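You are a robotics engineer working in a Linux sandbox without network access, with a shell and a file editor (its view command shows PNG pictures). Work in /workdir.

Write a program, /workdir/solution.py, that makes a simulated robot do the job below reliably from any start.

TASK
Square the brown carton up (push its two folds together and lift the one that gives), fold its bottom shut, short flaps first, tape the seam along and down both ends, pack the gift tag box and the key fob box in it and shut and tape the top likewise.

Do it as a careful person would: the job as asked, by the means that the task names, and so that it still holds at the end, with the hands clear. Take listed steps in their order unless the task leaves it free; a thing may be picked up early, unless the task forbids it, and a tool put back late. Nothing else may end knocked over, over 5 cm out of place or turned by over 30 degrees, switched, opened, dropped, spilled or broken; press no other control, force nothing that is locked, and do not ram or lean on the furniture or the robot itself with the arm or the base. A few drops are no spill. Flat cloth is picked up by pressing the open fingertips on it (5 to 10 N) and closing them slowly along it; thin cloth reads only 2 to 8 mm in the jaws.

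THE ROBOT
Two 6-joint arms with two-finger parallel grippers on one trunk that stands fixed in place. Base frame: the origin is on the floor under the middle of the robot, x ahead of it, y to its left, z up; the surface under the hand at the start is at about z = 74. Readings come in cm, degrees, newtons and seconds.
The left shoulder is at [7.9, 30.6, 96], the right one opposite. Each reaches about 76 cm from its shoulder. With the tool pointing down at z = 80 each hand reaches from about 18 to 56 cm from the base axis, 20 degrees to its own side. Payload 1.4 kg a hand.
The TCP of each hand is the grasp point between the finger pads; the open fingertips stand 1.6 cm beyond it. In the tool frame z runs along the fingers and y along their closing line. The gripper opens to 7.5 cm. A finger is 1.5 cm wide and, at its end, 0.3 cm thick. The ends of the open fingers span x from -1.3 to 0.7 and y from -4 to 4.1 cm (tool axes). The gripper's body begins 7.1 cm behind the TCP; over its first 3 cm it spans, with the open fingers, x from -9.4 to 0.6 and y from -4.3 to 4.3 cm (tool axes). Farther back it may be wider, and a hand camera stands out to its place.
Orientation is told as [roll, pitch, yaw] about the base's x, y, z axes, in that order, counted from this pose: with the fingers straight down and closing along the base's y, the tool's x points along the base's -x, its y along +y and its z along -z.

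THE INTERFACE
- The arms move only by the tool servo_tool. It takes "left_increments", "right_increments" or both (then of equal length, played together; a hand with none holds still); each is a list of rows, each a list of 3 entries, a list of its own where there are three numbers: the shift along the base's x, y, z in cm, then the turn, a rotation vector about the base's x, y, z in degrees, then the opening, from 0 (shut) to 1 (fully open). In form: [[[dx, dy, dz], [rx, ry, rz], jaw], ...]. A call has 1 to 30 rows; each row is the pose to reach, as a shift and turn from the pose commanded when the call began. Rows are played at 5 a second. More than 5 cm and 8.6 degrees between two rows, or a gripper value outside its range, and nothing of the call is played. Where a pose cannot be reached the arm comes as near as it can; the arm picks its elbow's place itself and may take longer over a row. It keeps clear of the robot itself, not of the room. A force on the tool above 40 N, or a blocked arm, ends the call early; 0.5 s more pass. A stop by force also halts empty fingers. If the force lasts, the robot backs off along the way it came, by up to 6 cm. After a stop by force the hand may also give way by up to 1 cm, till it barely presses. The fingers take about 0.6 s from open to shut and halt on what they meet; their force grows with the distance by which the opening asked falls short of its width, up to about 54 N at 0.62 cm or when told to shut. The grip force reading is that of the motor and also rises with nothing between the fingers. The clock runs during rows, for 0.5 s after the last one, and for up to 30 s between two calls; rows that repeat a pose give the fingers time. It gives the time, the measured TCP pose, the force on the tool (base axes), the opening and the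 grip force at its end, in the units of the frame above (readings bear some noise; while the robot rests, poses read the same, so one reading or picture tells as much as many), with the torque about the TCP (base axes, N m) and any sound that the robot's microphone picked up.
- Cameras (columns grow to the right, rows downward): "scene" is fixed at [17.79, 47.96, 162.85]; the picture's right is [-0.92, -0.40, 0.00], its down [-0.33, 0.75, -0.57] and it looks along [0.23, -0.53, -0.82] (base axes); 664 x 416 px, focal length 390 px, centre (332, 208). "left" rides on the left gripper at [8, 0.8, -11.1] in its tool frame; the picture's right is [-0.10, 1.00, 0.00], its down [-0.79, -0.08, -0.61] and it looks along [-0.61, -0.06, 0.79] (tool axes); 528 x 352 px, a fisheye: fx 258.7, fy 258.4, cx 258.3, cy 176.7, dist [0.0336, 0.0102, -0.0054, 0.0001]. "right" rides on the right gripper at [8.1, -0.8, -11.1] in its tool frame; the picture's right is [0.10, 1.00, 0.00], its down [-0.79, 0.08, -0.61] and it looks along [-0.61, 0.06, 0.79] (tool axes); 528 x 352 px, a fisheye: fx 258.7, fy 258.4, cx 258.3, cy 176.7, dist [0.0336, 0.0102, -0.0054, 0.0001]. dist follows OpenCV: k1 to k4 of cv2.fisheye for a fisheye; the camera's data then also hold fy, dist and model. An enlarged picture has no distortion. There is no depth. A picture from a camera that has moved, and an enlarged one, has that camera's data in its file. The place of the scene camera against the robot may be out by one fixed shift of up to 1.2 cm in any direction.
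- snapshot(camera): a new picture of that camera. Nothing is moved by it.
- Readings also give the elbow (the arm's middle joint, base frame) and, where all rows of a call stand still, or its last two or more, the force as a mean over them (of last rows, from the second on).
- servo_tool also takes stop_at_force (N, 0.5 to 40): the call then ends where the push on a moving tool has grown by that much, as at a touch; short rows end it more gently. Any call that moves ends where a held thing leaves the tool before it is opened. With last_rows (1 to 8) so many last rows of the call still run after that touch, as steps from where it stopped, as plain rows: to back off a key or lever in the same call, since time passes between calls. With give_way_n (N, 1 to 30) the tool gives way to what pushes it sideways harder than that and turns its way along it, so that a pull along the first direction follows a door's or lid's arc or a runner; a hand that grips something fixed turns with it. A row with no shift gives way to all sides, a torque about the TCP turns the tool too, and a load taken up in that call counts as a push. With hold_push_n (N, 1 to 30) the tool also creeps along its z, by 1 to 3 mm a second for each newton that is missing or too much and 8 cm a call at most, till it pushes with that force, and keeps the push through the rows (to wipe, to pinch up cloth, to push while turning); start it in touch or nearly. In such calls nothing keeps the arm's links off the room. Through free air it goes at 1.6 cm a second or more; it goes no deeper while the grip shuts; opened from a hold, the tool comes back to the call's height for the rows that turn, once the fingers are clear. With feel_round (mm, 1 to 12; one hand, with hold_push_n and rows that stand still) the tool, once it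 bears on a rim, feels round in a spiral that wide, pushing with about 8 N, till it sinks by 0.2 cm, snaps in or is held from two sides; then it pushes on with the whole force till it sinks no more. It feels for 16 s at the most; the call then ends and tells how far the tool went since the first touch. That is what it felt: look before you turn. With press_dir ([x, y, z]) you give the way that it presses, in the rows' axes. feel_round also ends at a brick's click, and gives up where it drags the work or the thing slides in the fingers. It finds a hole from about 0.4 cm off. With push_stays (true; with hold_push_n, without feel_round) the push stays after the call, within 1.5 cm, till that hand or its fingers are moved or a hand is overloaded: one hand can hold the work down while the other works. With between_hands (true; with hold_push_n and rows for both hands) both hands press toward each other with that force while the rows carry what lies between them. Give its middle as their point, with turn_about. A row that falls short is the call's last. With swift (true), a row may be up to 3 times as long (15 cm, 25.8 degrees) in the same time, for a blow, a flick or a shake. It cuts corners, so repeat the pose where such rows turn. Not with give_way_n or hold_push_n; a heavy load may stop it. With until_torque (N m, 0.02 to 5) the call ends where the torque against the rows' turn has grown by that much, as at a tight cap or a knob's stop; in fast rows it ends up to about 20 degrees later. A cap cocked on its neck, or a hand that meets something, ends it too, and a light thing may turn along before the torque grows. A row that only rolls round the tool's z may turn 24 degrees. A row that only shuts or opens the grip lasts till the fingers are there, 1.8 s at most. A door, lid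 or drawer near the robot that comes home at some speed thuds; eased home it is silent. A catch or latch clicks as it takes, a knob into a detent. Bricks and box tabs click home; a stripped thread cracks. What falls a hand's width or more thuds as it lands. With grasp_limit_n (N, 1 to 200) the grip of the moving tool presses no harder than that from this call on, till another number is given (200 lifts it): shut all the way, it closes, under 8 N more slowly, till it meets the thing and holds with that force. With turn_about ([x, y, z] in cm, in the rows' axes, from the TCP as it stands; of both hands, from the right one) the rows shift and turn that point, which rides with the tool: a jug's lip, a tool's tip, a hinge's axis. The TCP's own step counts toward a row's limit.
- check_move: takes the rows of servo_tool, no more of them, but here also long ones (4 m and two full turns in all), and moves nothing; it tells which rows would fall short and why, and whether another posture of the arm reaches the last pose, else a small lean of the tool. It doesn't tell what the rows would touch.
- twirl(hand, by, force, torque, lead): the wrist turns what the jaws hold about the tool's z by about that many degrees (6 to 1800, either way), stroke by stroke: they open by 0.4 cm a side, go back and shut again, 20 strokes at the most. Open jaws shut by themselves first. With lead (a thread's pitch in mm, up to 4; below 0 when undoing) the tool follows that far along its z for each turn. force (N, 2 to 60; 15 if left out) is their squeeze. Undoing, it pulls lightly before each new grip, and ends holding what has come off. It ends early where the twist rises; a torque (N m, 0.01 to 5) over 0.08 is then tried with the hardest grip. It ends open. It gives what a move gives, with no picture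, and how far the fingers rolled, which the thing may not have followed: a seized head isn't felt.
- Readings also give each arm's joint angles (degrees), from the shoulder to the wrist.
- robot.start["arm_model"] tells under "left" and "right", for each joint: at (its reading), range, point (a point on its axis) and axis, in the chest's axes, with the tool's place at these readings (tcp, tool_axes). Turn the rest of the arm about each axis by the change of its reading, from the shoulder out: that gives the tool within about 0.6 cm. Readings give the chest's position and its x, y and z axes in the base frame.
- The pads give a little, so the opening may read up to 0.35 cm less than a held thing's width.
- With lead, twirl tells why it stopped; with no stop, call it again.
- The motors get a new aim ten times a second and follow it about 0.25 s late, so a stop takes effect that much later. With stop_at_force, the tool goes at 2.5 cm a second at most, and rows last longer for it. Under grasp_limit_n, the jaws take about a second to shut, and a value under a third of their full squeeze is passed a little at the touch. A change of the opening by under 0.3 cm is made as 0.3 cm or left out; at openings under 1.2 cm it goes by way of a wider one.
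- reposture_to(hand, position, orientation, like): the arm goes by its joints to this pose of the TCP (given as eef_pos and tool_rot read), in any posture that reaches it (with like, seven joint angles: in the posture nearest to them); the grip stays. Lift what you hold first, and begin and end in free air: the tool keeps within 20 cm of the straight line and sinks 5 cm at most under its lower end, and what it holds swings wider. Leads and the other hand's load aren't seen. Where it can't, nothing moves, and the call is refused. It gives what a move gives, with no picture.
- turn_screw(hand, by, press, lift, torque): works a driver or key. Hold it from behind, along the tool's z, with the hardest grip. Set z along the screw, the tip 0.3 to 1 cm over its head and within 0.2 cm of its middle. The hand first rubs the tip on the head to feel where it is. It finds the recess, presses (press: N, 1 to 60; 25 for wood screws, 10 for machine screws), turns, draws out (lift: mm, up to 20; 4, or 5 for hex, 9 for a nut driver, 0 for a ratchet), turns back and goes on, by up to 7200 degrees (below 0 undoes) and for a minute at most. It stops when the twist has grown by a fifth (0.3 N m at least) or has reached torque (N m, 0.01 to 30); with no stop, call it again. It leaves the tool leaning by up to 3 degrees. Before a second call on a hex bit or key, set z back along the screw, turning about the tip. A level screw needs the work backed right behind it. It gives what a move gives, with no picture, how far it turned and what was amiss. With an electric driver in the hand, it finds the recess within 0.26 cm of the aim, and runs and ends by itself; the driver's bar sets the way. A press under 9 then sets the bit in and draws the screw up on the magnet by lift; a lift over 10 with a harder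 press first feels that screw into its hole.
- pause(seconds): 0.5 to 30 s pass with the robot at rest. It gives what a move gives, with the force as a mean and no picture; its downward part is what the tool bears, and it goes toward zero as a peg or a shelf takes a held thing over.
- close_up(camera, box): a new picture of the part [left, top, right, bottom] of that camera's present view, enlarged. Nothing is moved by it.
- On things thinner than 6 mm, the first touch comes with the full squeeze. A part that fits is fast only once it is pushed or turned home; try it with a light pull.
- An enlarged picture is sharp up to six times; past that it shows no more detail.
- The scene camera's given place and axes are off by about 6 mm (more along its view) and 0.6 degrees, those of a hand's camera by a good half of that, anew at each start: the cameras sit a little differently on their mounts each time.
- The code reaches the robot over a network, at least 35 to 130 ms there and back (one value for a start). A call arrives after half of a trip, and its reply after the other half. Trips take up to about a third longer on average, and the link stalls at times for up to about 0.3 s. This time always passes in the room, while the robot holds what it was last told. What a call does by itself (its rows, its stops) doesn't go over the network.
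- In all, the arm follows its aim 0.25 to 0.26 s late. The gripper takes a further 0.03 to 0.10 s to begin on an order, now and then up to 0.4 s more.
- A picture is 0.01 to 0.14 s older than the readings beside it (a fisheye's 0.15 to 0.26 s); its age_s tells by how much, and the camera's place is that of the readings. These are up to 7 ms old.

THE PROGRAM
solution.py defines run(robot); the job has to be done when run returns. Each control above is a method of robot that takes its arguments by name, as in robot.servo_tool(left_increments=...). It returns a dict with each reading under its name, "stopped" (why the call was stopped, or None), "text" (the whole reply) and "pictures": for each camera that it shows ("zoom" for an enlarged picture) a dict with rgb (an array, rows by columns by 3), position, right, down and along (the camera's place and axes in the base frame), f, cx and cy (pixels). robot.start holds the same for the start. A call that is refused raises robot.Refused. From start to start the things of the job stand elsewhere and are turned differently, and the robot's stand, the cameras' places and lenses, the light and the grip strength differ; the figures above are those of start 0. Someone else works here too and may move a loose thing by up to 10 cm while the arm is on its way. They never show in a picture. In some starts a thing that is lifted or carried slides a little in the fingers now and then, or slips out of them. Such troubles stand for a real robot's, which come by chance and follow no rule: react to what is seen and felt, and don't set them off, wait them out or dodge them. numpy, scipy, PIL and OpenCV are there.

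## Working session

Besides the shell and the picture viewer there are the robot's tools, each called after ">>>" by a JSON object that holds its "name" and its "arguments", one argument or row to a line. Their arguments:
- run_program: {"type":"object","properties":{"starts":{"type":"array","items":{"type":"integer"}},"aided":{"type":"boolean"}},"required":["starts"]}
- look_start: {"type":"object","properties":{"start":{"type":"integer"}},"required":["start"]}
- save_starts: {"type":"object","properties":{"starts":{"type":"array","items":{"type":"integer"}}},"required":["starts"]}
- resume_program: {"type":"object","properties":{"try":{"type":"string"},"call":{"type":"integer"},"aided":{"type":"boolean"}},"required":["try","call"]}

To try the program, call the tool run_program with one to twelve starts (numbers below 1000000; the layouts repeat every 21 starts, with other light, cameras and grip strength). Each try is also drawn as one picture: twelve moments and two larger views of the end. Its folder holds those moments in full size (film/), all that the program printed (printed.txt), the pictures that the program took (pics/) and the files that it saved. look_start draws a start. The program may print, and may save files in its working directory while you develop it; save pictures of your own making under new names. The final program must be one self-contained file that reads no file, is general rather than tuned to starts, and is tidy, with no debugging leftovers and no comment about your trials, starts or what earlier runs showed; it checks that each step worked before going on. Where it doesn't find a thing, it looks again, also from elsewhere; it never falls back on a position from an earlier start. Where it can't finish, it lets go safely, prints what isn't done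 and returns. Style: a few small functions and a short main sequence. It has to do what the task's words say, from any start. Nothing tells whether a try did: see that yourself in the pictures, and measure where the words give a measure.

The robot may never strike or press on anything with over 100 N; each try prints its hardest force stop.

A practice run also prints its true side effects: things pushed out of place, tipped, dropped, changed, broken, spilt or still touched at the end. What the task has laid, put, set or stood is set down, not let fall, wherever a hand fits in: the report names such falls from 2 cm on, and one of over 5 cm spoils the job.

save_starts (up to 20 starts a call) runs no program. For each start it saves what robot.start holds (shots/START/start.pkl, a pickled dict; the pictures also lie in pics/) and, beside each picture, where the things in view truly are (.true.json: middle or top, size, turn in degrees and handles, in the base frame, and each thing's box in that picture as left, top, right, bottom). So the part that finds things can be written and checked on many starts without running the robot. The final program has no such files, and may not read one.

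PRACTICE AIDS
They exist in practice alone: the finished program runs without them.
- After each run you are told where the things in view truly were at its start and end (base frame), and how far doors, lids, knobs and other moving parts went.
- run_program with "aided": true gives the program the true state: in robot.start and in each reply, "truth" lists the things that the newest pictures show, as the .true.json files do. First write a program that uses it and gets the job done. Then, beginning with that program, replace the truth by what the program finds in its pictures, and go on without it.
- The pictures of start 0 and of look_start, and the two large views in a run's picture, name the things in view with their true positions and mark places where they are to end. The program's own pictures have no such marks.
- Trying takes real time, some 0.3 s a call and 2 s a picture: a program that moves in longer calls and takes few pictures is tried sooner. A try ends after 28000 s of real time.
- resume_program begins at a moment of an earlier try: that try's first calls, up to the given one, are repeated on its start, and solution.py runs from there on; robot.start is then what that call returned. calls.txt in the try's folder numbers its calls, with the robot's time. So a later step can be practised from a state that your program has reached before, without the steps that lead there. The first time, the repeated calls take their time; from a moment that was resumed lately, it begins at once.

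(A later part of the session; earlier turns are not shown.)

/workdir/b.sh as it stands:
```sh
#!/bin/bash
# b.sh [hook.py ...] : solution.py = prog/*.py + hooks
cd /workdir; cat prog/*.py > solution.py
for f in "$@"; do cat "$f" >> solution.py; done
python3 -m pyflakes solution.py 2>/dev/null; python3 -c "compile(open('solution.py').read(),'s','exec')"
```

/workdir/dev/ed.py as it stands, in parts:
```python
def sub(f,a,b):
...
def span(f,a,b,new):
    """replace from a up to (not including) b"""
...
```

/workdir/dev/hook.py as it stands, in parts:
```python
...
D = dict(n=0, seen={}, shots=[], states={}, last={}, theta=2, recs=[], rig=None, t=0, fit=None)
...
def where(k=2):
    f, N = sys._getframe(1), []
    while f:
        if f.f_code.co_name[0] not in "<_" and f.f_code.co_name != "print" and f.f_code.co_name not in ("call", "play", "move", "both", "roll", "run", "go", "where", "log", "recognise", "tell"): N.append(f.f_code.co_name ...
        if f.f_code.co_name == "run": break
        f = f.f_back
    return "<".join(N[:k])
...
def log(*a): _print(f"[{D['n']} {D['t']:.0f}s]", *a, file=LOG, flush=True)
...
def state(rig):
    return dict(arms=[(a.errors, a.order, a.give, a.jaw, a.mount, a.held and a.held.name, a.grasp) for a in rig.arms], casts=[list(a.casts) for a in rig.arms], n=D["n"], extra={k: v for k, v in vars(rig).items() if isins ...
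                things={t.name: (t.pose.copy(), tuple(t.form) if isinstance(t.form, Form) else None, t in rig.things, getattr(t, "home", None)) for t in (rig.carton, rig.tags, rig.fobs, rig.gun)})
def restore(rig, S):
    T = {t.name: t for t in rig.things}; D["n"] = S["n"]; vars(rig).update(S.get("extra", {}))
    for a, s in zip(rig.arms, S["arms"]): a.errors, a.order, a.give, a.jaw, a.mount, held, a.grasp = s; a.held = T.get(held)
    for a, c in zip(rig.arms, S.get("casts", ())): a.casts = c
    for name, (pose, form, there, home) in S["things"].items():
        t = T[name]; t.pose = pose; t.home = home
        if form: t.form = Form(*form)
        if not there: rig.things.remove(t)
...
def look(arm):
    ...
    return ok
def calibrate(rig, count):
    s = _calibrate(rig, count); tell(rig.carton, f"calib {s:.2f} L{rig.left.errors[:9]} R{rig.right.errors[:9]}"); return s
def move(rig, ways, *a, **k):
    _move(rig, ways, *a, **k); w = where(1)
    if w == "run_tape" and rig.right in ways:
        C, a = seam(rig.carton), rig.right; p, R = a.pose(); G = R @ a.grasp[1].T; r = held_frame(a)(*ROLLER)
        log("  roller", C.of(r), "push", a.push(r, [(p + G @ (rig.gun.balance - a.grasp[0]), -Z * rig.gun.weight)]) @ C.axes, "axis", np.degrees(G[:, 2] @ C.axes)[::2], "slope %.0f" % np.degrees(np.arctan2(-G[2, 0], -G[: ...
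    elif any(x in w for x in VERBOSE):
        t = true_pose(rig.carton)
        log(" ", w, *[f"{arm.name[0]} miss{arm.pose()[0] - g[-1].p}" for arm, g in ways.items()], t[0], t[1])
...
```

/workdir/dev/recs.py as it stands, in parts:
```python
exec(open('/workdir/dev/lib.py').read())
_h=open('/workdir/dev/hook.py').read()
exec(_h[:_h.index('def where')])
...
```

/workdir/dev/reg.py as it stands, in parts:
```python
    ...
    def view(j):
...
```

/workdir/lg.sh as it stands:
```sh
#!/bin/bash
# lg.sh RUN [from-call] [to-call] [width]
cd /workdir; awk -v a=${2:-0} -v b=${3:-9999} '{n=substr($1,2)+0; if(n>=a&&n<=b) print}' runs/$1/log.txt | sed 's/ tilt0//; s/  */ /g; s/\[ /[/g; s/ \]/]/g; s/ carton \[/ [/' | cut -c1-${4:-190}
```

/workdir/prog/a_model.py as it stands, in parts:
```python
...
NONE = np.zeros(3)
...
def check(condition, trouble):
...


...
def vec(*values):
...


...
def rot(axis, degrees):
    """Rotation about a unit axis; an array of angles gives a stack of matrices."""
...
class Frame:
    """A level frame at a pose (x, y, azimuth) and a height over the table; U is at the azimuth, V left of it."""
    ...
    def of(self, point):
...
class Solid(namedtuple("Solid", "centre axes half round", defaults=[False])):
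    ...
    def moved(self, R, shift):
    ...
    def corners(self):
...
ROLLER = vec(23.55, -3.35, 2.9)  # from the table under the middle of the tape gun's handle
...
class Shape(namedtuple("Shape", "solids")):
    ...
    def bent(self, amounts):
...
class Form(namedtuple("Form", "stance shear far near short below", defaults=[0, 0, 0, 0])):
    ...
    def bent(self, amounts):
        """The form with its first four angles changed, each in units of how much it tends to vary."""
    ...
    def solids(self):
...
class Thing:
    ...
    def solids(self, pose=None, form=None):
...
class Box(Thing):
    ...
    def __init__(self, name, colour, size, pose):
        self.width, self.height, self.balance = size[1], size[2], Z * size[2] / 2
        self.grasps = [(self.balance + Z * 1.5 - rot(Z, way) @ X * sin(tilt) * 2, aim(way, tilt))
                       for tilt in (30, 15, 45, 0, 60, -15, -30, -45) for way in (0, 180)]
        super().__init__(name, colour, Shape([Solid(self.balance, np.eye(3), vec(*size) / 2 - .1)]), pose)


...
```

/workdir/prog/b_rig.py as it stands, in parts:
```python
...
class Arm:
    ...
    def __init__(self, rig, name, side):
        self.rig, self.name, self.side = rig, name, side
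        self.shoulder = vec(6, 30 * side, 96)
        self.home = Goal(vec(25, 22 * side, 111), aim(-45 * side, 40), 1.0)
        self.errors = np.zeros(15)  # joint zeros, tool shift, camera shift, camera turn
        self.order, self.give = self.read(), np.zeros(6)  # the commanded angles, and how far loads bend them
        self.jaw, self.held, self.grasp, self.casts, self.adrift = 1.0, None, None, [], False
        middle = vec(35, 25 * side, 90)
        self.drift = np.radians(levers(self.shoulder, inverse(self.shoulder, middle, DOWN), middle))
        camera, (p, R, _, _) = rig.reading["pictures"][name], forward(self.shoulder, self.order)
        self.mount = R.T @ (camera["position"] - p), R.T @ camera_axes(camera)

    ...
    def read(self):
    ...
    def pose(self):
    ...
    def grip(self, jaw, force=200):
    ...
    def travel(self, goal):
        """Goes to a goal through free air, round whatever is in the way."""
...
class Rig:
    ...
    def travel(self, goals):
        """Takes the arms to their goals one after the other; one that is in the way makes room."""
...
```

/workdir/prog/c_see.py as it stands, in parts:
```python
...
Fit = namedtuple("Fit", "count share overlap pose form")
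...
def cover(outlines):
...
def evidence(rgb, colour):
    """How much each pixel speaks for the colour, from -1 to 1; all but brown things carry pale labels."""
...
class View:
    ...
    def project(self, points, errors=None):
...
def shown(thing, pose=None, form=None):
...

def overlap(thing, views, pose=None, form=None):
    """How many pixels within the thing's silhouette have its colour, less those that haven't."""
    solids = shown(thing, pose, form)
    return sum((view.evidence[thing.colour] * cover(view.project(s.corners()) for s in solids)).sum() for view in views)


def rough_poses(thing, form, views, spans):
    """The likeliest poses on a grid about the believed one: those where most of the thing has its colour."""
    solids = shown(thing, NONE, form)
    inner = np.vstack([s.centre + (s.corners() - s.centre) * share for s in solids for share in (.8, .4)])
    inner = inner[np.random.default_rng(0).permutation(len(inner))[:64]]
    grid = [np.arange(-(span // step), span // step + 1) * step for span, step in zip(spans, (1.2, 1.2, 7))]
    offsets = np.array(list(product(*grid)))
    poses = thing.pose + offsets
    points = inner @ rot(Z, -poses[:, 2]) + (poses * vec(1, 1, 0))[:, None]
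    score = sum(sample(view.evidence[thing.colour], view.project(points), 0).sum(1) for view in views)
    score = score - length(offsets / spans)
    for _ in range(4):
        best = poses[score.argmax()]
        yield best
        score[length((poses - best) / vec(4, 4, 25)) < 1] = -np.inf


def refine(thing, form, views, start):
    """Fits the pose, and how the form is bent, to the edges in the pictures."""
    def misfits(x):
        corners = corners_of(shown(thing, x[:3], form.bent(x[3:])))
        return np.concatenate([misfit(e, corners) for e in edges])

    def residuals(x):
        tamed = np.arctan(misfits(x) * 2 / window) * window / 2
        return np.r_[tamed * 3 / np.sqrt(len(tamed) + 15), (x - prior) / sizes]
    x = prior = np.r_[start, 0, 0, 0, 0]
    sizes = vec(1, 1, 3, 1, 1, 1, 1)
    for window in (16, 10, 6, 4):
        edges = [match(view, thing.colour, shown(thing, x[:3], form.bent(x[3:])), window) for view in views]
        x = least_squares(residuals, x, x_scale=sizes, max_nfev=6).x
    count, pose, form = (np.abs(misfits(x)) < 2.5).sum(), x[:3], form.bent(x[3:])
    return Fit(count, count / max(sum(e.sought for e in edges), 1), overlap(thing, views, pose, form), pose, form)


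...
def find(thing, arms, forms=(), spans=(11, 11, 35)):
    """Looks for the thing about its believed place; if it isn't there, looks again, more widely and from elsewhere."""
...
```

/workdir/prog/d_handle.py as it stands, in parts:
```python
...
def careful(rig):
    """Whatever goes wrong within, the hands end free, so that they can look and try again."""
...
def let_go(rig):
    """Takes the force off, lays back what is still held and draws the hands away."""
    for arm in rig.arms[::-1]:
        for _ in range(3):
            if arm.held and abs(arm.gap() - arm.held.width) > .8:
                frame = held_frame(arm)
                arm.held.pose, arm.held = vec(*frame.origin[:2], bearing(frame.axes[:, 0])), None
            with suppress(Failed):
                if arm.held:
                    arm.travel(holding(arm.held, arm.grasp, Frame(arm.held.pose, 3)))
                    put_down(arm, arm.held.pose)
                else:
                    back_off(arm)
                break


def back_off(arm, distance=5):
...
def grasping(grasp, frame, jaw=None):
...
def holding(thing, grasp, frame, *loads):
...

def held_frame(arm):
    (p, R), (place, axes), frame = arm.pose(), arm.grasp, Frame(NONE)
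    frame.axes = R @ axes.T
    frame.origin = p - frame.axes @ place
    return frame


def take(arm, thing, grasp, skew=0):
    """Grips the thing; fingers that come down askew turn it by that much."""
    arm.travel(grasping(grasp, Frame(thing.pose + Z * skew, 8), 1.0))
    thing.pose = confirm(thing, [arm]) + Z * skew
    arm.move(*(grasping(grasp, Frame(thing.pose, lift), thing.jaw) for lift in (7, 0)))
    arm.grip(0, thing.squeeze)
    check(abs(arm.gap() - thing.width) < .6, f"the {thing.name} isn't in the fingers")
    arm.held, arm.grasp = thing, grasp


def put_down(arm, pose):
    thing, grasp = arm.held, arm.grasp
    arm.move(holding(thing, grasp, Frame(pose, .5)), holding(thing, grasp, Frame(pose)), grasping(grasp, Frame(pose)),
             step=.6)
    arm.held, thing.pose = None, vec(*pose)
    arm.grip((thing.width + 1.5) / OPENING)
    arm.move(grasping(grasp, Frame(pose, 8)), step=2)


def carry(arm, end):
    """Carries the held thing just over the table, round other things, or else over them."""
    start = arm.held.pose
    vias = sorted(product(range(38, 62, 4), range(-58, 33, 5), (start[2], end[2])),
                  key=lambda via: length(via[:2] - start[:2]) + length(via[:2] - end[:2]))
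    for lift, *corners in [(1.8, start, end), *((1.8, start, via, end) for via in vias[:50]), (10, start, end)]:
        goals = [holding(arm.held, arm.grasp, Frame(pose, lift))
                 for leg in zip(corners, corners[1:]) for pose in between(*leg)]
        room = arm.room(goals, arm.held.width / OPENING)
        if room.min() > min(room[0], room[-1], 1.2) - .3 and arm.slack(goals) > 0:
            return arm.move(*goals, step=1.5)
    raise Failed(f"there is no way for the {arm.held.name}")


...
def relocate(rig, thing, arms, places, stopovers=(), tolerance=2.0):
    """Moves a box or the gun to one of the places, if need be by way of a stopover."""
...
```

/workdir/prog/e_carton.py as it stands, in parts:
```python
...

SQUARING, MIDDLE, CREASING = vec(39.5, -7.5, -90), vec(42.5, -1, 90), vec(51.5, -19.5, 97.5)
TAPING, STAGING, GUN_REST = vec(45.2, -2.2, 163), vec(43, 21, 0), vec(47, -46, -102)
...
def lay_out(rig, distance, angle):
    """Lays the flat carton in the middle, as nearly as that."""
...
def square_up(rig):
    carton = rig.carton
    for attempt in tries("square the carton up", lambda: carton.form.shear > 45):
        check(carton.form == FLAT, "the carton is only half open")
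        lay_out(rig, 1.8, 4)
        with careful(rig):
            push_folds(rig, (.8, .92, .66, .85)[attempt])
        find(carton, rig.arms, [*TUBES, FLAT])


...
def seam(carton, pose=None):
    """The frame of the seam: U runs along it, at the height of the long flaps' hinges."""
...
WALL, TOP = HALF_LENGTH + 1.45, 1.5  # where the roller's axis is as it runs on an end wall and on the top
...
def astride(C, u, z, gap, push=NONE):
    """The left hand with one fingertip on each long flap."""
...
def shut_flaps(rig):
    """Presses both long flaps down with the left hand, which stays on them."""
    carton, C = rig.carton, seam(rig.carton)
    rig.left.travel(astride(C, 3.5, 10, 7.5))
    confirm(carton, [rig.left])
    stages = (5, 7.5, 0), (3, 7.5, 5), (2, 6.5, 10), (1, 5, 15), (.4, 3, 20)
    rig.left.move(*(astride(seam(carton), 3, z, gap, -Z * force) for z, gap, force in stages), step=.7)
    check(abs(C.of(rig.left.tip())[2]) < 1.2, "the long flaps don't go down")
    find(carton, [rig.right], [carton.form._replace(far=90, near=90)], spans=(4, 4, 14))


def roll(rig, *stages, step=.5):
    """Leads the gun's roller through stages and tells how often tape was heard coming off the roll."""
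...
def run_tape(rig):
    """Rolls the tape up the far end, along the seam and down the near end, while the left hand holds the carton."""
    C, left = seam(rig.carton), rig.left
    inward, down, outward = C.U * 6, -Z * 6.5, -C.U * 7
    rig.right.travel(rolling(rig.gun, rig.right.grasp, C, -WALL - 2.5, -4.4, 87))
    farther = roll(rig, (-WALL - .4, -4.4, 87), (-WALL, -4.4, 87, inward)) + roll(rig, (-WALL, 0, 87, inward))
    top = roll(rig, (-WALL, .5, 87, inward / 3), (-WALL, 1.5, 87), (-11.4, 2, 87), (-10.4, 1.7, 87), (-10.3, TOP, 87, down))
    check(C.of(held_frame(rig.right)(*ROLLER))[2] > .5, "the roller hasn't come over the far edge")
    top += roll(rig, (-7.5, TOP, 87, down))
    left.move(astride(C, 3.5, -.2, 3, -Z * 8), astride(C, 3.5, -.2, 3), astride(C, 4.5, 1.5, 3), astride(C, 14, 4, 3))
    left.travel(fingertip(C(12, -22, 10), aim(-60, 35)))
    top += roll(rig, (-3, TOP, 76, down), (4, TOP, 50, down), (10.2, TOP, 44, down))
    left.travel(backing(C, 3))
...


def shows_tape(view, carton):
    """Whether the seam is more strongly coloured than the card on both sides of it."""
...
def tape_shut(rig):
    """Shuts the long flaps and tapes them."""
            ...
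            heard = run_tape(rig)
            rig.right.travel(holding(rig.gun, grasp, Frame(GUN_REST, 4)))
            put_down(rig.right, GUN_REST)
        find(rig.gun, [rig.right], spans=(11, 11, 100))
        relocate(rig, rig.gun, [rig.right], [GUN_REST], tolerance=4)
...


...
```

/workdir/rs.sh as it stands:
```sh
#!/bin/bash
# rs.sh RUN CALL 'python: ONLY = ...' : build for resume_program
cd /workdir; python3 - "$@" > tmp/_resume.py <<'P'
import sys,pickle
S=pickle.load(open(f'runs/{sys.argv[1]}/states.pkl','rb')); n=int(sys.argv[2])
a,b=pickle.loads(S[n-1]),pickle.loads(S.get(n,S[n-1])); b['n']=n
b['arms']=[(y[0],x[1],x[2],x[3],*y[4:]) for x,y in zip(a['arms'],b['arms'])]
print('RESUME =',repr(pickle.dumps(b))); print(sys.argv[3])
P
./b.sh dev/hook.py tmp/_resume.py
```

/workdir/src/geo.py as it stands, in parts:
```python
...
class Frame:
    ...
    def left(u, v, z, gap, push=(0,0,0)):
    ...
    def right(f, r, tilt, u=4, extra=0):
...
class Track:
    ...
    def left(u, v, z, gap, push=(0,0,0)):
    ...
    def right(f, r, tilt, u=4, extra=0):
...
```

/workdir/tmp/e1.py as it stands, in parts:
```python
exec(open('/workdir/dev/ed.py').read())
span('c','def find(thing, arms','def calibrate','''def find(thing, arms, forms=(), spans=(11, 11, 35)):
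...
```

```bash
cd /workdir; ./lg.sh 121_start26 | grep -v -E "confirm|find<|slide"
```

```text
[162 0s] ===== probe
[184 284s] H 0.76 steps 0.88 0.81 0.75 0.70 0.64 0.63 0.74 0.70 0.80 0.78 0.73 0.70 0.77 met 0.08 0.77 z74.6 th2 
[186 286s] 0 6 0.16 0.86 z74.6 th2 span 36.86 [1.5, 4.4, 1.7] [-1.2, -4.8, 0.5]
[188 287s] 3 12 0.21 1.33 z74.8 th3 span 36.47 [-2.6, 11.1, 1.0] [1.4, -11.9, -0.1]
[190 288s] 3 17 0.27 1.60 z75.0 th4 span 36.21 [-0.4, 15.8, 0.6] [-0.9, -15.0, 0.4]
[221 323s] H 0.76 steps 0.73 0.74 0.64 0.69 0.71 0.83 0.76 0.74 0.80 0.74 0.67 0.69 0.73 met 0.12 0.73 z74.6 th2 
[223 324s] 0 6 0.15 0.83 z74.6 th2 span 36.83 [-2.2, 5.3, 0.8] [-0.5, -4.8, -0.8]
[225 326s] 3 12 0.20 1.17 z74.8 th3 span 36.48 [-0.6, 9.2, 1.2] [3.1, -10.9, -3.3]
[227 327s] 3 17 0.29 1.49 z74.9 th4 span 36.24 [-3.7, 16.4, 0.7] [2.0, -15.8, -0.7]
[271 382s] H 0.76 steps 0.67 0.66 0.68 0.72 0.71 0.71 0.67 0.77 0.74 0.78 0.74 0.83 0.79 met 0.09 0.79 z74.6 th2 
[273 383s] 0 6 0.18 0.83 z74.6 th2 span 36.84 [2.3, 3.8, -2.5] [0.6, -4.1, -1.4]
[275 385s] 3 12 0.22 1.30 z74.8 th4 span 36.51 [1.0, 10.3, 0.9] [1.3, -11.7, 0.6]
[277 386s] 3 17 0.23 1.53 z74.9 th4 span 36.21 [-5.4, 15.7, 0.8] [3.8, -14.5, -1.8]
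[321 442s] H 0.86 steps 0.70 0.68 0.70 0.89 0.85 0.79 0.83 0.96 0.85 0.85 0.87 0.83 0.78 met 0.13 0.78 z74.6 th2 
[323 443s] 0 6 0.18 0.89 z74.6 th2 span 36.84 [0.0, 4.6, 1.8] [1.3, -6.3, -0.1]
[325 445s] 3 12 0.26 1.35 z74.9 th4 span 36.54 [-4.9, 9.4, 1.6] [1.6, -9.8, -1.0]
[356 479s] H 0.66 steps 0.69 0.73 0.63 0.56 0.45 0.56 0.50 0.66 0.75 0.72 0.65 0.63 0.63 met 0.08 0.63 z74.6 th2 
[358 480s] 0 6 0.15 0.81 z74.6 th2 span 36.87 [-0.8, 5.1, -0.3] [-2.0, -3.4, 1.1]
[360 482s] 3 12 0.24 1.09 z74.7 th3 span 36.48 [-1.0, 10.7, -1.4] [1.5, -10.8, 0.3]
[362 483s] 3 17 0.25 1.33 z74.8 th4 span 36.24 [0.4, 15.8, -0.8] [0.2, -14.1, 0.0]
[406 539s] H 0.76 steps 0.73 0.70 0.66 0.68 0.69 0.65 0.76 0.72 0.75 0.80 0.81 0.77 0.72 met 0.09 0.72 z74.6 th2 
[408 540s] 0 6 0.17 0.81 z74.6 th2 span 36.84 [0.2, 4.0, -0.5] [-1.2, -3.8, 0.6]
[410 541s] 3 12 0.21 1.19 z74.8 th3 span 36.51 [-0.8, 11.0, -0.5] [0.3, -10.1, 0.9]
[412 543s] 3 17 0.26 1.42 z74.9 th4 span 36.24 [0.0, 13.9, -0.1] [0.5, -13.8, -0.1]
[421 555s] Done.
```

```bash
cd /workdir; python3 - <<'E'
exec(open('/workdir/dev/ed.py').read())
sub('e','(.8, .92, .66, .85)[attempt]','(.75, .8, .68, .78)[attempt]')
sub('e','SQUARING, MIDDLE, CREASING = vec(39.5,','SQUARING, MIDDLE, CREASING = vec(39,')
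sub('e','lay_out(rig, 1.8, 4)','lay_out(rig, 1.5, 3.5)')
span('c','def overlap(thing, views','def rough_poses','''def overlap(views, colour, solids):
    """How many pixels within the silhouette have the colour, less those that haven't."""
    return sum((view.evidence[colour] * cover(view.project(s.corners()) for s in solids)).sum() for view in views)


''')
sub('c','''    count, pose, form = (np.abs(misfits(x)) < 2.5).sum(), x[:3], form.bent(x[3:])
    return Fit(count, count / max(sum(e.sought for e in edges), 1), overlap(thing, views, pose, form), pose, form)''',
'''    count, pose, form = (np.abs(misfits(x)) < 2.5).sum(), x[:3], form.bent(x[3:])
    share = count / max(sum(e.sought for e in edges), 1)
    return Fit(count, share, overlap(views, thing.colour, shown(thing, pose, form)), pose, form)''')
sub('b','self.jaw, self.held, self.grasp, self.casts, self.adrift = 1.0, None, None, [], False','self.jaw, self.casts, self.adrift = 1.0, [], False\n        self.held = self.grasp = self.seat = None')
sub('d','''                if arm.held:
                    arm.travel(holding(arm.held, arm.grasp, Frame(arm.held.pose, 3)))
                    put_down(arm, arm.held.pose)
                else:
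                    back_off(arm)
                break
''','''                (lay_back if arm.held else back_off)(arm)
                break
''')
sub('d','frame = held_frame(arm)\n','frame = held_frame(arm, arm.grasp)\n')
span('d','def held_frame(arm):','def take(','''def held_frame(arm, grasp):
    (p, R), (place, axes), frame = arm.pose(), grasp, Frame(NONE)
    frame.axes = R @ axes.T
    frame.origin = p - frame.axes @ place
    return frame


def slid(grasp, shift, turn):
    return grasp[0] + X * shift, grasp[1] @ rot(Y, turn)


def seat(arm):
    """How far the hand's camera shows the held thing shifted along itself and turned between the pads."""
    def fit(slide):
        frame = held_frame(arm, slid(arm.grasp, *slide))
        return overlap(views, thing.colour, [s.moved(frame.axes, frame.origin) for s in thing.form.solids[thing.coloured]])
    views, thing = [arm.look()], arm.held
    return vec(*max(product(np.arange(-3, 3.1, .4), range(-36, 37, 2)), key=fit))


def has_slid(arm):
    """Tells whether the held thing has slid in the fingers; if so, it is held by its new grasp from now on."""
    shift, turn = seat(arm) - arm.seat
    far = abs(shift) > 1 or abs(turn) > 5
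    if far:
        arm.grasp = slid(arm.grasp, shift, turn)
    return far


''')
sub('d','''    arm.held, arm.grasp = thing, grasp
''','''    arm.held, arm.grasp = thing, grasp
    arm.seat = seat(arm)
''')
sub('d','''def carry(arm, end):''','''def lay_back(arm):
    arm.travel(holding(arm.held, arm.grasp, Frame(arm.held.pose, 8)))
    has_slid(arm)
    put_down(arm, arm.held.pose)


def carry(arm, end):''')
sub('d','''    arm.move(holding(thing, grasp, Frame(pose, .5)), holding(thing, grasp, Frame(pose)), grasping(grasp, Frame(pose)),
             step=.6)''','''    arm.move(*(holding(thing, grasp, Frame(pose, lift)) for lift in (.5, 0)), grasping(grasp, Frame(pose)), step=.6)''')
sub('e','''    farther = roll(rig, (-WALL - .4, -4.4, 87), (-WALL, -4.4, 87, inward)) + roll(rig, (-WALL, 0, 87, inward))
''','''    check(not has_slid(rig.right), "the tape gun has slid in the fingers")
    farther = roll(rig, (-WALL - .4, -4.4, 87), (-WALL, -4.4, 87, inward)) + roll(rig, (-WALL, 0, 87, inward))
    check(farther, "the tape doesn't take")
''')
sub('e','held_frame(rig.right)(*ROLLER)','held_frame(rig.right, rig.right.grasp)(*ROLLER)')
sub('e','''            rig.right.travel(holding(rig.gun, grasp, Frame(GUN_REST, 4)))
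            put_down(rig.right, GUN_REST)
''','''            lay_back(rig.right)
''')
sub('a','''                       for tilt in (30, 15, 45, 0, 60, -15, -30, -45) for way in (0, 180)]''','''                       for high in (1.5, size[2] / 2) for tilt in (30, 15, 45, 0, 60, -15, -30, -45) for way in (0, 180)]''')
sub('a','(self.balance + Z * 1.5 - ','(self.balance + Z * high - ')
h='/workdir/dev/hook.py'
sub(h,'held_frame(a)(*ROLLER)','held_frame(a, a.grasp)(*ROLLER)')
sub(h,'casts=[list(a.casts) for a in rig.arms],','casts=[list(a.casts) for a in rig.arms], seats=[a.seat for a in rig.arms],')
sub(h,'''    for a, c in zip(rig.arms, S.get("casts", ())): a.casts = c
''','''    for a, c in zip(rig.arms, S.get("casts", ())): a.casts = c
    for a, c in zip(rig.arms, S.get("seats", ())): a.seat = c
''')
sub(h,'''def calibrate(rig, count):''','''_seat = seat
def seat(arm):
    s = _seat(arm); t = D["seen"].get({"tape gun": "blue tape gun"}.get(arm.held.name, arm.held.name)); F = held_frame(arm, arm.grasp)
    log("  seat", where(), arm.held.name, s, t and F.of(vec(*t["centre"]))); return s
def calibrate(rig, count):''')
sub(h,'"recognise", "tell")','"recognise", "tell", "seat")')
E
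cat > tmp/p2.py <<'E'
def probe(rig):
    rig.right.seat=seat(rig.right); grasp=rig.right.grasp
    with careful(rig):
        rig.right.move(holding(rig.gun, grasp, Frame(rig.gun.pose, 5)))
        log("heard",run_tape(rig)); lay_back(rig.right)
    find(rig.gun, [rig.right], spans=(11, 11, 100))
    relocate(rig, rig.gun, [rig.right], [GUN_REST], tolerance=4)
    c=rig.carton; shut,ajar=c.form._replace(far=90,near=90),c.form._replace(far=43,near=43)
    log("seen",[shows_tape(v,c) for v in find(c,rig.arms,[shut,ajar])])
    tape_shut(rig)
ONLY=[("probe",probe)]
E
./rs.sh 118_start32 611 "$(cat tmp/p2.py)"
```

```text
(no output)
```

>>> {"name": "resume_program", "arguments": {
  "try": "118_start32",
  "call": 611,
  "aided": true
}}

```text
start 32: the program ran to its end; ended at 1466 s after 126 calls; force stops 0; side effects: none; picture: runs/122_start32/film.png
truly, at the start (base frame, cm): brown carton middle [45.8, -21.6, 74.2], turned -86.0 degrees; gift tag box middle [51.4, -4.2, 77.7], turned -108.0 degrees; brown carton inside top [41.4, -21.9, 81.8], turned -86.0 degrees; key fob box middle [52.7, 10.5, 77.0], turned 145.0 degrees; brown carton left bottom flap middle [37.1, -18.7, 74.8], turned to 0.0 degrees (shut 90.0, open 0.0); brown carton front bottom flap middle [37.0, -22.2, 74.2], turned to 0.0 degrees (shut 90.0, open 0.0); brown carton back bottom flap middle [38.0, -37.2, 75.1], turned to 0.0 degrees (shut 90.0, open 0.0); brown carton left wall middle [45.6, -18.1, 74.8], turned to 2.0 degrees (shut 90.0, open 0.0); brown carton back wall middle [46.9, -36.5, 75.1], turned to 178.0 degrees (shut 90.0, open 0.0); brown carton left top flap middle [54.0, -17.5, 74.8], turned to 0.0 degrees (shut 90.0, open 0.0); brown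 carton front top flap middle [54.7, -21.0, 74.2], turned to 0.0 degrees (shut 90.0, open 0.0); brown carton back top flap middle [55.7, -35.9, 75.1], turned to 0.0 degrees (shut 90.0, open 0.0)
truly, at the end (base frame, cm): brown carton middle [42.2, -10.3, 79.2], turned 160.0 degrees; brown carton front top flap middle [43.5, -6.7, 84.3], turned to 90.2 degrees (shut 90.0, open 0.0); brown carton right top flap middle [37.8, -0.4, 83.3], turned to 99.9 degrees (shut 90.0, open 0.0); brown carton right wall middle [34.2, 0.8, 79.2], turned to 89.1 degrees (shut 90.0, open 0.0); brown carton back top flap middle [45.9, 0.7, 84.3], turned to 90.3 degrees (shut 90.0, open 0.0); brown carton left top flap middle [51.6, -5.6, 83.9], turned to 90.0 degrees (shut 90.0, open 0.0); brown carton back wall middle [47.3, 4.3, 79.2], turned to 90.9 degrees (shut 90.0, open 0.0)
truly, parts that move: brown carton left bottom flap turns from 90 (shut) to 0 (open) degrees: 0 at the start, 0 to 0 on the way, 0 at the end; brown carton front bottom flap turns from 90 (shut) to 0 (open) degrees: 0 at the start, 0 to 90 on the way, 90 at the end; brown carton back bottom flap turns from 90 (shut) to 0 (open) degrees: 0 at the start, 0 to 0 on the way, 0 at the end; brown carton left wall turns from 90 (shut) to 0 (open) degrees: 2 at the start, 2 to 89.2 on the way, 89.1 at the end; brown carton back wall turns from 90 (shut) to 0 (open) degrees: 178 at the start, 90.9 to 178 on the way, 90.9 at the end; brown carton left top flap turns from 90 (shut) to 0 (open) degrees: 0 at the start, 0 to 90.1 on the way, 90 at the end; brown carton front top flap turns from 90 (shut) to 0 (open) degrees: 0 at the start, 0 to 90.3 on the way, 90.2 at the end; brown carton back top flap turns from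 90 (shut) to 0 (open) degrees: 0 at the start, 0 to 90.4 on the way, 90.3 at the end
[655] Trouble: left hand out of reach, approached as far as the arm can: row 8 (row 8: the arm would meet the other arm; short by 0.6 cm and 1.0 degrees)
[737] Done.
```

```bash
cd /workdir; ./lg.sh 122_start32 0 9999 170
```

```text
[611 0s] ===== probe
[613 1171s] seat probe tape gun [-0.2 -2.] [8.7 1.9 2.7]
[617 1180s] seat has_slid<run_tape tape gun [-0.2 -2.] [9.5 1.2 2.9]
[618 1186s] run_tape<probe heard: rip
[618 1186s] roller [-12.3 -0. -4.5] push [5.9 0.6 0.3] axis [-0.3 -0.2] slope 87 slack 24 [44.7 -3. 160.1] z79.2 th
[619 1188s] run_tape<probe heard: rip
[619 1188s] roller [-12.2 -0.1 -0.4] push [5.9 1.1 0.9] axis [-0.1 -0.] slope 87 slack 24 [44.7 -3. 160.1] z79.2 th
[620 1195s] run_tape<probe heard: rip
[621 1196s] roller [-10.3 0.2 1.1] push [0.1 0.2 -5.9] axis [0.1 0.3] slope 87 slack 28 [44.7 -3. 160.1] z79.2 th
[622 1197s] run_tape<probe heard: rip
[622 1197s] roller [-8.5 0.3 1.2] push [0.6 -0. -5.7] axis [0.6 0.3] slope 86 slack 36 [44.7 -3. 160.1] z79.2 th
[623 1202s] run_tape l miss[0.1 0.1 -0.] [44.7 -3. 160.1] z79.2 th89 FT90 RT100 BT90 LT90
[625 1211s] run_tape<probe heard: rip, rip, rip, rip
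[626 1218s] run_tape<probe heard: rip, rip, rip
[627 1220s] run_tape<probe heard: rip, rip
[627 1220s] roller [10.1 0.3 1.2] push [-0.2 -0.3 -6.2] axis [0.5 0.4] slope 45 slack 29 [44.7 -3. 160.1] z79.2 th
[629 1227s] run_tape l miss[-0.5 0.2 -0.2] [44.7 -3. 160.1] z79.2 th89 FT90 RT100 BT90 LT90
[630 1232s] roller [13.2 -0.2 -0.7] push [-2.4 -2.6 -2.5] axis [0.1 -0.3] slope 44 slack 28 [44.7 -3. 160.1] z79.2 th
[631 1235s] run_tape<probe heard: rip
[631 1235s] roller [11.5 0.8 -0.7] push [-6.7 -0.8 -0.6] axis [1.1 0.8] slope 42 slack 27 [44.7 -3. 160.1] z79.2 th
[632 1238s] run_tape<probe heard: rip
[632 1238s] roller [11.6 0.2 -4.6] push [-6.5 -0.2 -0.7] axis [1.1 -0.1] slope 43 slack 21 [44.7 -3. 160.1] z79.2 th
[633 1240s] run_tape<probe heard: snap, rip
[633 1240s] roller [15.1 -0.1 -5.1] push [-0.2 -0.1 0.1] axis [-0.1 0.1] slope 44 slack 22 [44.7 -3. 160.1] z79.2 th
[634 1244s] run_tape l miss[-0.2 -0. -0.6] [44.7 -3. 160.1] z79.2 th89 FT90 RT100 BT90 LT90
[636 1251s] run_tape<probe heard: snap
[636 1251s] roller [20.5 -0.3 4.] push [0. 0.5 0.5] axis [-0.1 -0.1] slope 75 slack 30 [44.7 -3. 160.] z79.2 th
[636 1251s] heard True
[639 1258s] seat has_slid<lay_back tape gun [-0.2 0.] [9. 1.8 2.4]
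[645 1269s] find<probe #0 88/0.94 d0.3 gun [46.9 -46.3 -101.8] err [-0.3 -0.6 0.2] 
[651 1277s] find<probe #1 341/0.85 d0.2 st91,89,88,98 [44.8 -3. 159.1] err [0.1 -0. -1.] z79.2 th89 FT90 RT100 BT90 LT90
[651 1277s] seen [np.True_, np.True_]
[654 1281s] confirm<shut_flaps #2 105/0.88 d0.2 st91,88,88,97 [45. -2.9 159.5] err [0.3 0.1 -0.5] z79.2 th89 FT90 RT100 BT90 LT90
[655 1283s] shut_flaps<tape_shut left hand out of reach, approached as far as the arm can: row 8 (row 8: the arm would meet the other arm; short by 0.6 cm and 1.0 degrees
[655 1283s] Trouble: left hand out of reach, approached as far as the arm can: row 8 (row 8: the arm would meet the other arm; short by 0.6 cm and 1.0 degrees)
[662 1292s] find<tape_shut #3 88/0.94 d0.0 gun [46.9 -46.3 -101.8] err [-0.3 -0.6 0.2] 
[668 1299s] find<tape_shut #4 295/0.86 d0.4 st90,89,89,98 [45.1 -3. 160.6] err [0.4 0. 0.5] z79.2 th89 FB90 FT90 RT100 BT90 LT90
[671 1303s] confirm<shut_flaps #5 105/0.91 d0.3 st91,88,89,97 [44.9 -2.9 159.5] err [0.2 0.1 -0.6] z79.2 th89 FB90 FT90 RT100 BT90 LT90
[672 1310s] shut_flaps l miss[-1.9 0.6 -0.2] [44.7 -3. 160.1] z79.2 th89 FB90 FT90 RT100 BT90 LT90
[675 1312s] find<shut_flaps #6 160/0.92 d0.2 st90,91,89,98 [45.2 -3.2 160.5] err [0.5 -0.2 0.4] z79.2 th89 FT90 RT100 BT90 LT90
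[678 1316s] confirm<take #7 109/0.96 d0.1 gun [46.9 -46.4 -101.8] err [-0.3 -0.7 0.2] 
[682 1322s] seat take<tape_shut tape gun [-0.2 -4.] [8.6 1.9 3.]
[686 1333s] seat has_slid<run_tape tape gun [-0.2 -4.] [9.2 1. 3.]
[687 1338s] run_tape<tape_shut heard: rip
[687 1338s] roller [-11.8 0. -4.4] push [5.6 0.1 -0.3] axis [-0.3 -0.1] slope 88 slack 23 [44.7 -3. 160.1] z79.2 th
[688 1341s] run_tape<tape_shut heard: rip
[688 1341s] roller [-11.9 0.1 -0.5] push [5.8 0.8 1.] axis [-0.1 0.2] slope 88 slack 23 [44.7 -3. 160.1] z79.2 th
[689 1348s] run_tape<tape_shut heard: rip
[690 1348s] roller [-10.2 0.5 1.] push [0.1 -0.3 -5.8] axis [0.3 0.8] slope 88 slack 27 [44.7 -3. 160.1] z79.2 th
[691 1350s] run_tape<tape_shut heard: rip
[691 1350s] roller [-8.5 0.5 1.] push [0.6 -0.3 -5.5] axis [0.7 0.7] slope 86 slack 35 [44.7 -3. 160.1] z79.2 th
[692 1356s] run_tape l miss[0.1 0.2 -0.] [44.7 -3. 160.1] z79.2 th89 FT90 RT100 BT90 LT90
[694 1364s] run_tape<tape_shut heard: rip, rip, rip, rip
[695 1371s] run_tape<tape_shut heard: rip, rip, rip, rip
[696 1373s] run_tape<tape_shut heard: rip
[696 1373s] roller [10.3 0.4 1.1] push [-1.6 -1.6 -7.9] axis [0.5 0.4] slope 44 slack 28 [44.7 -3. 160.1] z79.2 th
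[698 1380s] run_tape l miss[-0.3 0.1 -0.1] [44.7 -3. 160.] z79.2 th89 FT90 RT100 BT90 LT90
[699 1386s] roller [13. -0.1 -0.9] push [-1.3 -1.3 -1.5] axis [0.1 -0.4] slope 44 slack 27 [44.7 -3. 160.] z79.2 th
[700 1388s] run_tape<tape_shut heard: rip
[700 1388s] roller [11.7 0.4 -0.7] push [-6.5 -0.1 -0.4] axis [1. 0.] slope 43 slack 26 [44.7 -3. 160.] z79.2 th
[701 1390s] run_tape<tape_shut heard: rip
[701 1390s] roller [11.8 0.1 -4.4] push [-7.9 -1.6 -1.7] axis [1.1 -0.4] slope 43 slack 20 [44.7 -3. 160.] z79.2 th
[702 1393s] roller [14.9 0.1 -4.9] push [-0.5 -0.6 -0.6] axis [0.1 -0.1] slope 44 slack 21 [44.7 -3. 159.9] z79.2 th
[703 1397s] run_tape l miss[-0.2 0.1 -0.5] [44.7 -3. 160.] z79.2 th89 FT90 RT100 BT90 LT90
[705 1403s] run_tape<tape_shut heard: snap
[705 1403s] roller [20.5 -0.2 3.9] push [0.3 1.6 1.6] axis [-0.1 -0.4] slope 75 slack 29 [44.7 -3. 160.] z79.2 th
[708 1410s] seat has_slid<lay_back tape gun [-0.2 0.] [8.9 1.8 2.4]
[714 1421s] find<tape_shut #8 89/0.94 d0.6 gun [46.4 -46.6 -100.7] err [-0.3 -0.6 0.3] 
[720 1429s] find<tape_shut #9 347/0.85 d0.5 st91,89,88,97 [44.8 -2.9 159.6] err [0.1 0.1 -0.4] z79.2 th89 FT90 RT100 BT90 LT90
[725 1440s] confirm<take #10 84/0.98 d0.2 gun [46.2 -46.7 -100.6] err [-0.5 -0.7 0.4] 
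[729 1446s] seat take<relocate tape gun [0.2 0.] [8.5 1.9 2.8]
[735 1460s] relocate<tidy_up #11 81/0.99 d0.3 gun [43.4 -62.7 13.2] err [0.1 -0.5 0.2] 
[737 1466s] Done.
```

```bash
cd /workdir; python3 - <<'E'
exec(open('/workdir/dev/ed.py').read())
sub('e','''    carton, C = rig.carton, seam(rig.carton)
    rig.left.travel(astride(C, 3.5, 10, 7.5))
''','''    carton, C = rig.carton, seam(rig.carton)
    rig.right.travel(rig.right.home)
    rig.left.travel(astride(C, 3.5, 10, 7.5))
''')
E
cat > tmp/p2.py <<'E'
def probe(rig):
    rig.right.seat=vec(-.2,-2)
    with careful(rig):
        check(not has_slid(rig.right),"slid")
    find(rig.gun, [rig.right], spans=(11, 11, 100))
    relocate(rig, rig.gun, [rig.right], [GUN_REST], tolerance=4)
    c=rig.carton; shut,ajar=c.form._replace(far=90,near=90),c.form._replace(far=43,near=43)
    log("seen",[shows_tape(v,c) for v in find(c,rig.arms,[shut,ajar])])
    tape_shut(rig)
ONLY=[("probe",probe)]; tidy_up=lambda rig:0
E
sed -n 608,622p runs/119_start32/calls.txt; ./rs.sh 119_start32 619 "$(cat tmp/p2.py)"
```

```text
608 1165.3 s pause
609 1165.4 s snapshot
610 1168.2 s servo_tool
611 1170.0 s servo_tool
612 1171.1 s pause
613 1171.2 s snapshot
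614 1173.4 s servo_tool
615 1174.5 s pause
616 1174.6 s snapshot
617 1179.9 s servo_tool
618 1181.0 s pause
619 1181.0 s snapshot
620 1185.5 s servo_tool
621 1186.6 s pause
622 1186.7 s snapshot
```

>>> {"name": "resume_program", "arguments": {
  "try": "119_start32",
  "call": 619,
  "aided": true
}}

```text
start 32: the program ran to its end; ended at 1217 s after 18 calls; force stops 0; side effects: none; picture: runs/123_start32/film.png
truly, at the start (base frame, cm): brown carton middle [45.8, -21.6, 74.2], turned -86.0 degrees; gift tag box middle [51.4, -4.2, 77.7], turned -108.0 degrees; brown carton inside top [41.4, -21.9, 81.8], turned -86.0 degrees; key fob box middle [52.7, 10.5, 77.0], turned 145.0 degrees; brown carton left bottom flap middle [37.1, -18.7, 74.8], turned to 0.0 degrees (shut 90.0, open 0.0); brown carton front bottom flap middle [37.0, -22.2, 74.2], turned to 0.0 degrees (shut 90.0, open 0.0); brown carton back bottom flap middle [38.0, -37.2, 75.1], turned to 0.0 degrees (shut 90.0, open 0.0); brown carton left wall middle [45.6, -18.1, 74.8], turned to 2.0 degrees (shut 90.0, open 0.0); brown carton back wall middle [46.9, -36.5, 75.1], turned to 178.0 degrees (shut 90.0, open 0.0); brown carton left top flap middle [54.0, -17.5, 74.8], turned to 0.0 degrees (shut 90.0, open 0.0); brown carton front top flap middle [54.7, -21.0, 74.2], turned to 0.0 degrees (shut 90.0, open 0.0); brown carton back top flap middle [55.7, -35.9, 75.1], turned to 0.0 degrees (shut 90.0, open 0.0)
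truly, at the end (base frame, cm): brown carton middle [38.4, -4.5, 79.2], turned 149.0 degrees; gift tag box middle [48.7, -1.3, 78.5], turned -32.0 degrees; key fob box middle [42.2, 1.5, 77.4], turned 145.0 degrees; brown carton right top flap middle [35.9, 6.0, 83.3], turned to 99.9 degrees (shut 90.0, open 0.0); brown carton front top flap middle [39.9, -1.9, 86.6], turned to 52.3 degrees (shut 90.0, open 0.0); brown carton back top flap middle [44.5, 6.2, 86.6], turned to 53.3 degrees (shut 90.0, open 0.0); brown carton right wall middle [32.6, 7.9, 79.2], turned to 89.1 degrees (shut 90.0, open 0.0)
truly, parts that move: brown carton left bottom flap turns from 90 (shut) to 0 (open) degrees: 0 at the start, 0 to 0 on the way, 0 at the end; brown carton front bottom flap turns from 90 (shut) to 0 (open) degrees: 0 at the start, 0 to 90 on the way, 90 at the end; brown carton back bottom flap turns from 90 (shut) to 0 (open) degrees: 0 at the start, 0 to 0 on the way, 0 at the end; brown carton left wall turns from 90 (shut) to 0 (open) degrees: 2 at the start, 2 to 89.1 on the way, 89.1 at the end; brown carton back wall turns from 90 (shut) to 0 (open) degrees: 178 at the start, 90.9 to 178 on the way, 90.9 at the end; brown carton left top flap turns from 90 (shut) to 0 (open) degrees: 0 at the start, 0 to 90 on the way, 87.7 at the end; brown carton front top flap turns from 90 (shut) to 0 (open) degrees: 0 at the start, 0 to 90.3 on the way, 52.3 at the end; brown carton back top flap turns from 90 (shut) to 0 (open) degrees: 0 at the start, 0 to 90.3 on the way, 53.3 at the end
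[635] Trouble: no hand can move the tape gun
[637] Not done: probe
```

```bash
cd /workdir; ./lg.sh 123_start32 0 9999 170 | grep -v -E "roller|rip$"
```

```text
[619 0s] ===== probe
[621 1182s] seat has_slid<probe tape gun [-0.6 2.] [10. 1.1 2.6]
[624 1189s] NOT FOUND find<probe #0 0/0.00 d0.0 gun [47. -46. -101.8] err [-29.2 -23.2 -24.8] 
[627 1196s] NOT FOUND find<probe #1 7/0.23 d0.0 gun [47. -46. -101.8] err [-29.2 -23.2 -24.8] 
[630 1201s] find<probe #2 20/0.54 d22.3 gun [58.3 -26.9 -4.1] err [-17.9 -4.1 72.9] 
[633 1206s] NOT FOUND find<probe #3 29/0.28 d0.0 gun [58.3 -26.9 -4.1] err [-17.9 -4.1 72.9] 
[634 1211s] MOVED gift tag box [51.7 -5.1 69.] [48.7 -1.3 58.] travel<travel
[634 1211s] MOVED key fob box [44.7 -3.5 245.] [42.2 1.5 235.] travel<travel
[635 1214s] Trouble: no hand can move the tape gun
[637 1217s] Not done: probe
```

```bash
cd /workdir; cat > tmp/p2.py <<'E'
_run_tape=run_tape; N=[0]
def run_tape(rig):
    N[0]+=1
    if N[0]==1:
        rig.right.move(holding(rig.gun, rig.right.grasp, Frame(rig.gun.pose, 8))); rig.right.grip(0,9); rig.right.grip(0,200); seat(rig.right)
    return _run_tape(rig)
def probe(rig):
    rig.right.seat=seat(rig.right); grasp=rig.right.grasp
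    with careful(rig):
        rig.right.move(holding(rig.gun, grasp, Frame(rig.gun.pose, 5)))
        log("heard",run_tape(rig)); lay_back(rig.right)
    find(rig.gun, [rig.right], spans=(11, 11, 100))
    relocate(rig, rig.gun, [rig.right], [GUN_REST], tolerance=4)
    c=rig.carton; shut,ajar=c.form._replace(far=90,near=90),c.form._replace(far=43,near=43)
    log("seen",[shows_tape(v,c) for v in find(c,rig.arms,[shut,ajar])])
    tape_shut(rig)
ONLY=[("probe",probe)]; tidy_up=lambda rig:0
E
./rs.sh 118_start32 611 "$(cat tmp/p2.py)"
```

```text
(no output)
```

>>> {"name": "resume_program", "arguments": {
  "try": "118_start32",
  "call": 611,
  "aided": true
}}

```text
start 32: the program ran to its end; ended at 1352 s after 80 calls; force stops 0; side effects: none; picture: runs/124_start32/film.png
truly, at the start (base frame, cm): brown carton middle [45.8, -21.6, 74.2], turned -86.0 degrees; gift tag box middle [51.4, -4.2, 77.7], turned -108.0 degrees; brown carton inside top [41.4, -21.9, 81.8], turned -86.0 degrees; key fob box middle [52.7, 10.5, 77.0], turned 145.0 degrees; brown carton left bottom flap middle [37.1, -18.7, 74.8], turned to 0.0 degrees (shut 90.0, open 0.0); brown carton front bottom flap middle [37.0, -22.2, 74.2], turned to 0.0 degrees (shut 90.0, open 0.0); brown carton back bottom flap middle [38.0, -37.2, 75.1], turned to 0.0 degrees (shut 90.0, open 0.0); brown carton left wall middle [45.6, -18.1, 74.8], turned to 2.0 degrees (shut 90.0, open 0.0); brown carton back wall middle [46.9, -36.5, 75.1], turned to 178.0 degrees (shut 90.0, open 0.0); brown carton left top flap middle [54.0, -17.5, 74.8], turned to 0.0 degrees (shut 90.0, open 0.0); brown carton front top flap middle [54.7, -21.0, 74.2], turned to 0.0 degrees (shut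 90.0, open 0.0); brown carton back top flap middle [55.7, -35.9, 75.1], turned to 0.0 degrees (shut 90.0, open 0.0)
truly, at the end (base frame, cm): brown carton middle [42.1, -10.1, 79.2], turned 160.0 degrees; brown carton front top flap middle [43.4, -6.5, 84.3], turned to 90.2 degrees (shut 90.0, open 0.0); brown carton left top flap middle [51.6, -5.5, 83.9], turned to 90.0 degrees (shut 90.0, open 0.0); brown carton back top flap middle [45.9, 0.8, 84.3], turned to 90.3 degrees (shut 90.0, open 0.0); brown carton right top flap middle [37.7, -0.2, 83.3], turned to 99.8 degrees (shut 90.0, open 0.0); brown carton left wall middle [55.2, -6.8, 79.2], turned to 89.2 degrees (shut 90.0, open 0.0); brown carton back wall middle [47.3, 4.4, 79.2], turned to 90.8 degrees (shut 90.0, open 0.0); brown carton right wall middle [34.2, 1.0, 79.2], turned to 89.2 degrees (shut 90.0, open 0.0)
truly, parts that move: brown carton left bottom flap turns from 90 (shut) to 0 (open) degrees: 0 at the start, 0 to 0 on the way, 0 at the end; brown carton front bottom flap turns from 90 (shut) to 0 (open) degrees: 0 at the start, 0 to 90 on the way, 90 at the end; brown carton back bottom flap turns from 90 (shut) to 0 (open) degrees: 0 at the start, 0 to 0 on the way, 0 at the end; brown carton left wall turns from 90 (shut) to 0 (open) degrees: 2 at the start, 2 to 89.2 on the way, 89.2 at the end; brown carton back wall turns from 90 (shut) to 0 (open) degrees: 178 at the start, 90.8 to 178 on the way, 90.8 at the end; brown carton left top flap turns from 90 (shut) to 0 (open) degrees: 0 at the start, 0 to 90.1 on the way, 90 at the end; brown carton front top flap turns from 90 (shut) to 0 (open) degrees: 0 at the start, 0 to 90.3 on the way, 90.2 at the end; brown carton back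 top flap turns from 90 (shut) to 0 (open) degrees: 0 at the start, 0 to 90.4 on the way, 90.3 at the end
[622] Trouble: the tape gun has slid in the fingers
[691] Done.
```

```bash
cd /workdir; ./lg.sh 124_start32 0 9999 170 | grep -v -E "roller|rip$"
```

```text
[611 0s] ===== probe
[613 1171s] seat probe tape gun [-0.2 -2.] [8.7 1.9 2.7]
[619 1180s] seat run_tape<probe tape gun [-0.6 -2.] [9. 1.8 0.9]
[622 1186s] seat has_slid<run_tape tape gun [-0.2 10.] [9.5 1.2 0.3]
[622 1186s] Trouble: the tape gun has slid in the fingers
[625 1198s] seat has_slid<lay_back tape gun [-0.2 0.] [9.4 1.8 1.3]
[632 1212s] find<probe #0 84/0.92 d1.2 gun [46.7 -47.2 -100.5] err [-0.3 -0.7 0.5] 
[638 1219s] find<probe #1 252/0.88 d0.5 st90,53,53,99 [45.1 -2.9 160.4] err [0.4 0. 0.8] z79.2 th89 FB90 FT52 RT100 BT53 LT88
[638 1219s] seen [np.False_, np.False_]
[642 1225s] confirm<shut_flaps #2 111/0.98 d0.2 st90,56,53,99 [44.9 -2.8 159.4] err [0.3 0.1 -0.2] z79.2 th89 FB90 FT52 RT100 BT53 LT88
[643 1233s] shut_flaps l miss[-0.9 0.2 -0.2] [44.7 -2.9 159.5] z79.2 th89 FB90 FT90 RT100 BT90 LT90
[646 1235s] find<shut_flaps #3 159/0.89 d0.4 st91,90,91,98 [44.8 -3.2 159.1] err [0.1 -0.3 -0.4] z79.2 th89 FT90 RT100 BT90 LT90
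[649 1240s] confirm<take #4 110/0.97 d0.1 gun [46.7 -47.3 -100.5] err [-0.3 -0.8 0.5] 
[653 1246s] seat take<tape_shut tape gun [-0.2 -4.] [8.7 1.9 2.8]
[657 1255s] seat has_slid<run_tape tape gun [-0.2 -4.] [9.4 1.1 2.9]
[663 1278s] run_tape l miss[-0.1 -0.1 -0.] [44.7 -2.9 159.4] z79.2 th89 FT90 RT100 BT90 LT90
[669 1302s] run_tape l miss[-0.5 -0. -0.1] [44.7 -2.9 159.4] z79.2 th89 FT90 RT100 BT90 LT90
[674 1319s] run_tape l miss[-0. -0.1 -0.4] [44.7 -2.9 159.6] z79.2 th89 FT90 RT100 BT90 LT90
[676 1326s] run_tape<run_tape heard: snap
[679 1332s] seat has_slid<lay_back tape gun [-1. -8.] [9.5 1.8 2.5]
[685 1344s] find<tape_shut #5 86/0.93 d0.8 gun [46.4 -48. -99.6] err [-0.2 -0.6 0.4] 
[691 1352s] find<tape_shut #6 344/0.85 d0.4 st91,89,88,99 [44.7 -2.8 159.] err [0. 0.1 -0.6] z79.2 th89 FT90 RT100 BT90 LT90
[691 1352s] Done.
```

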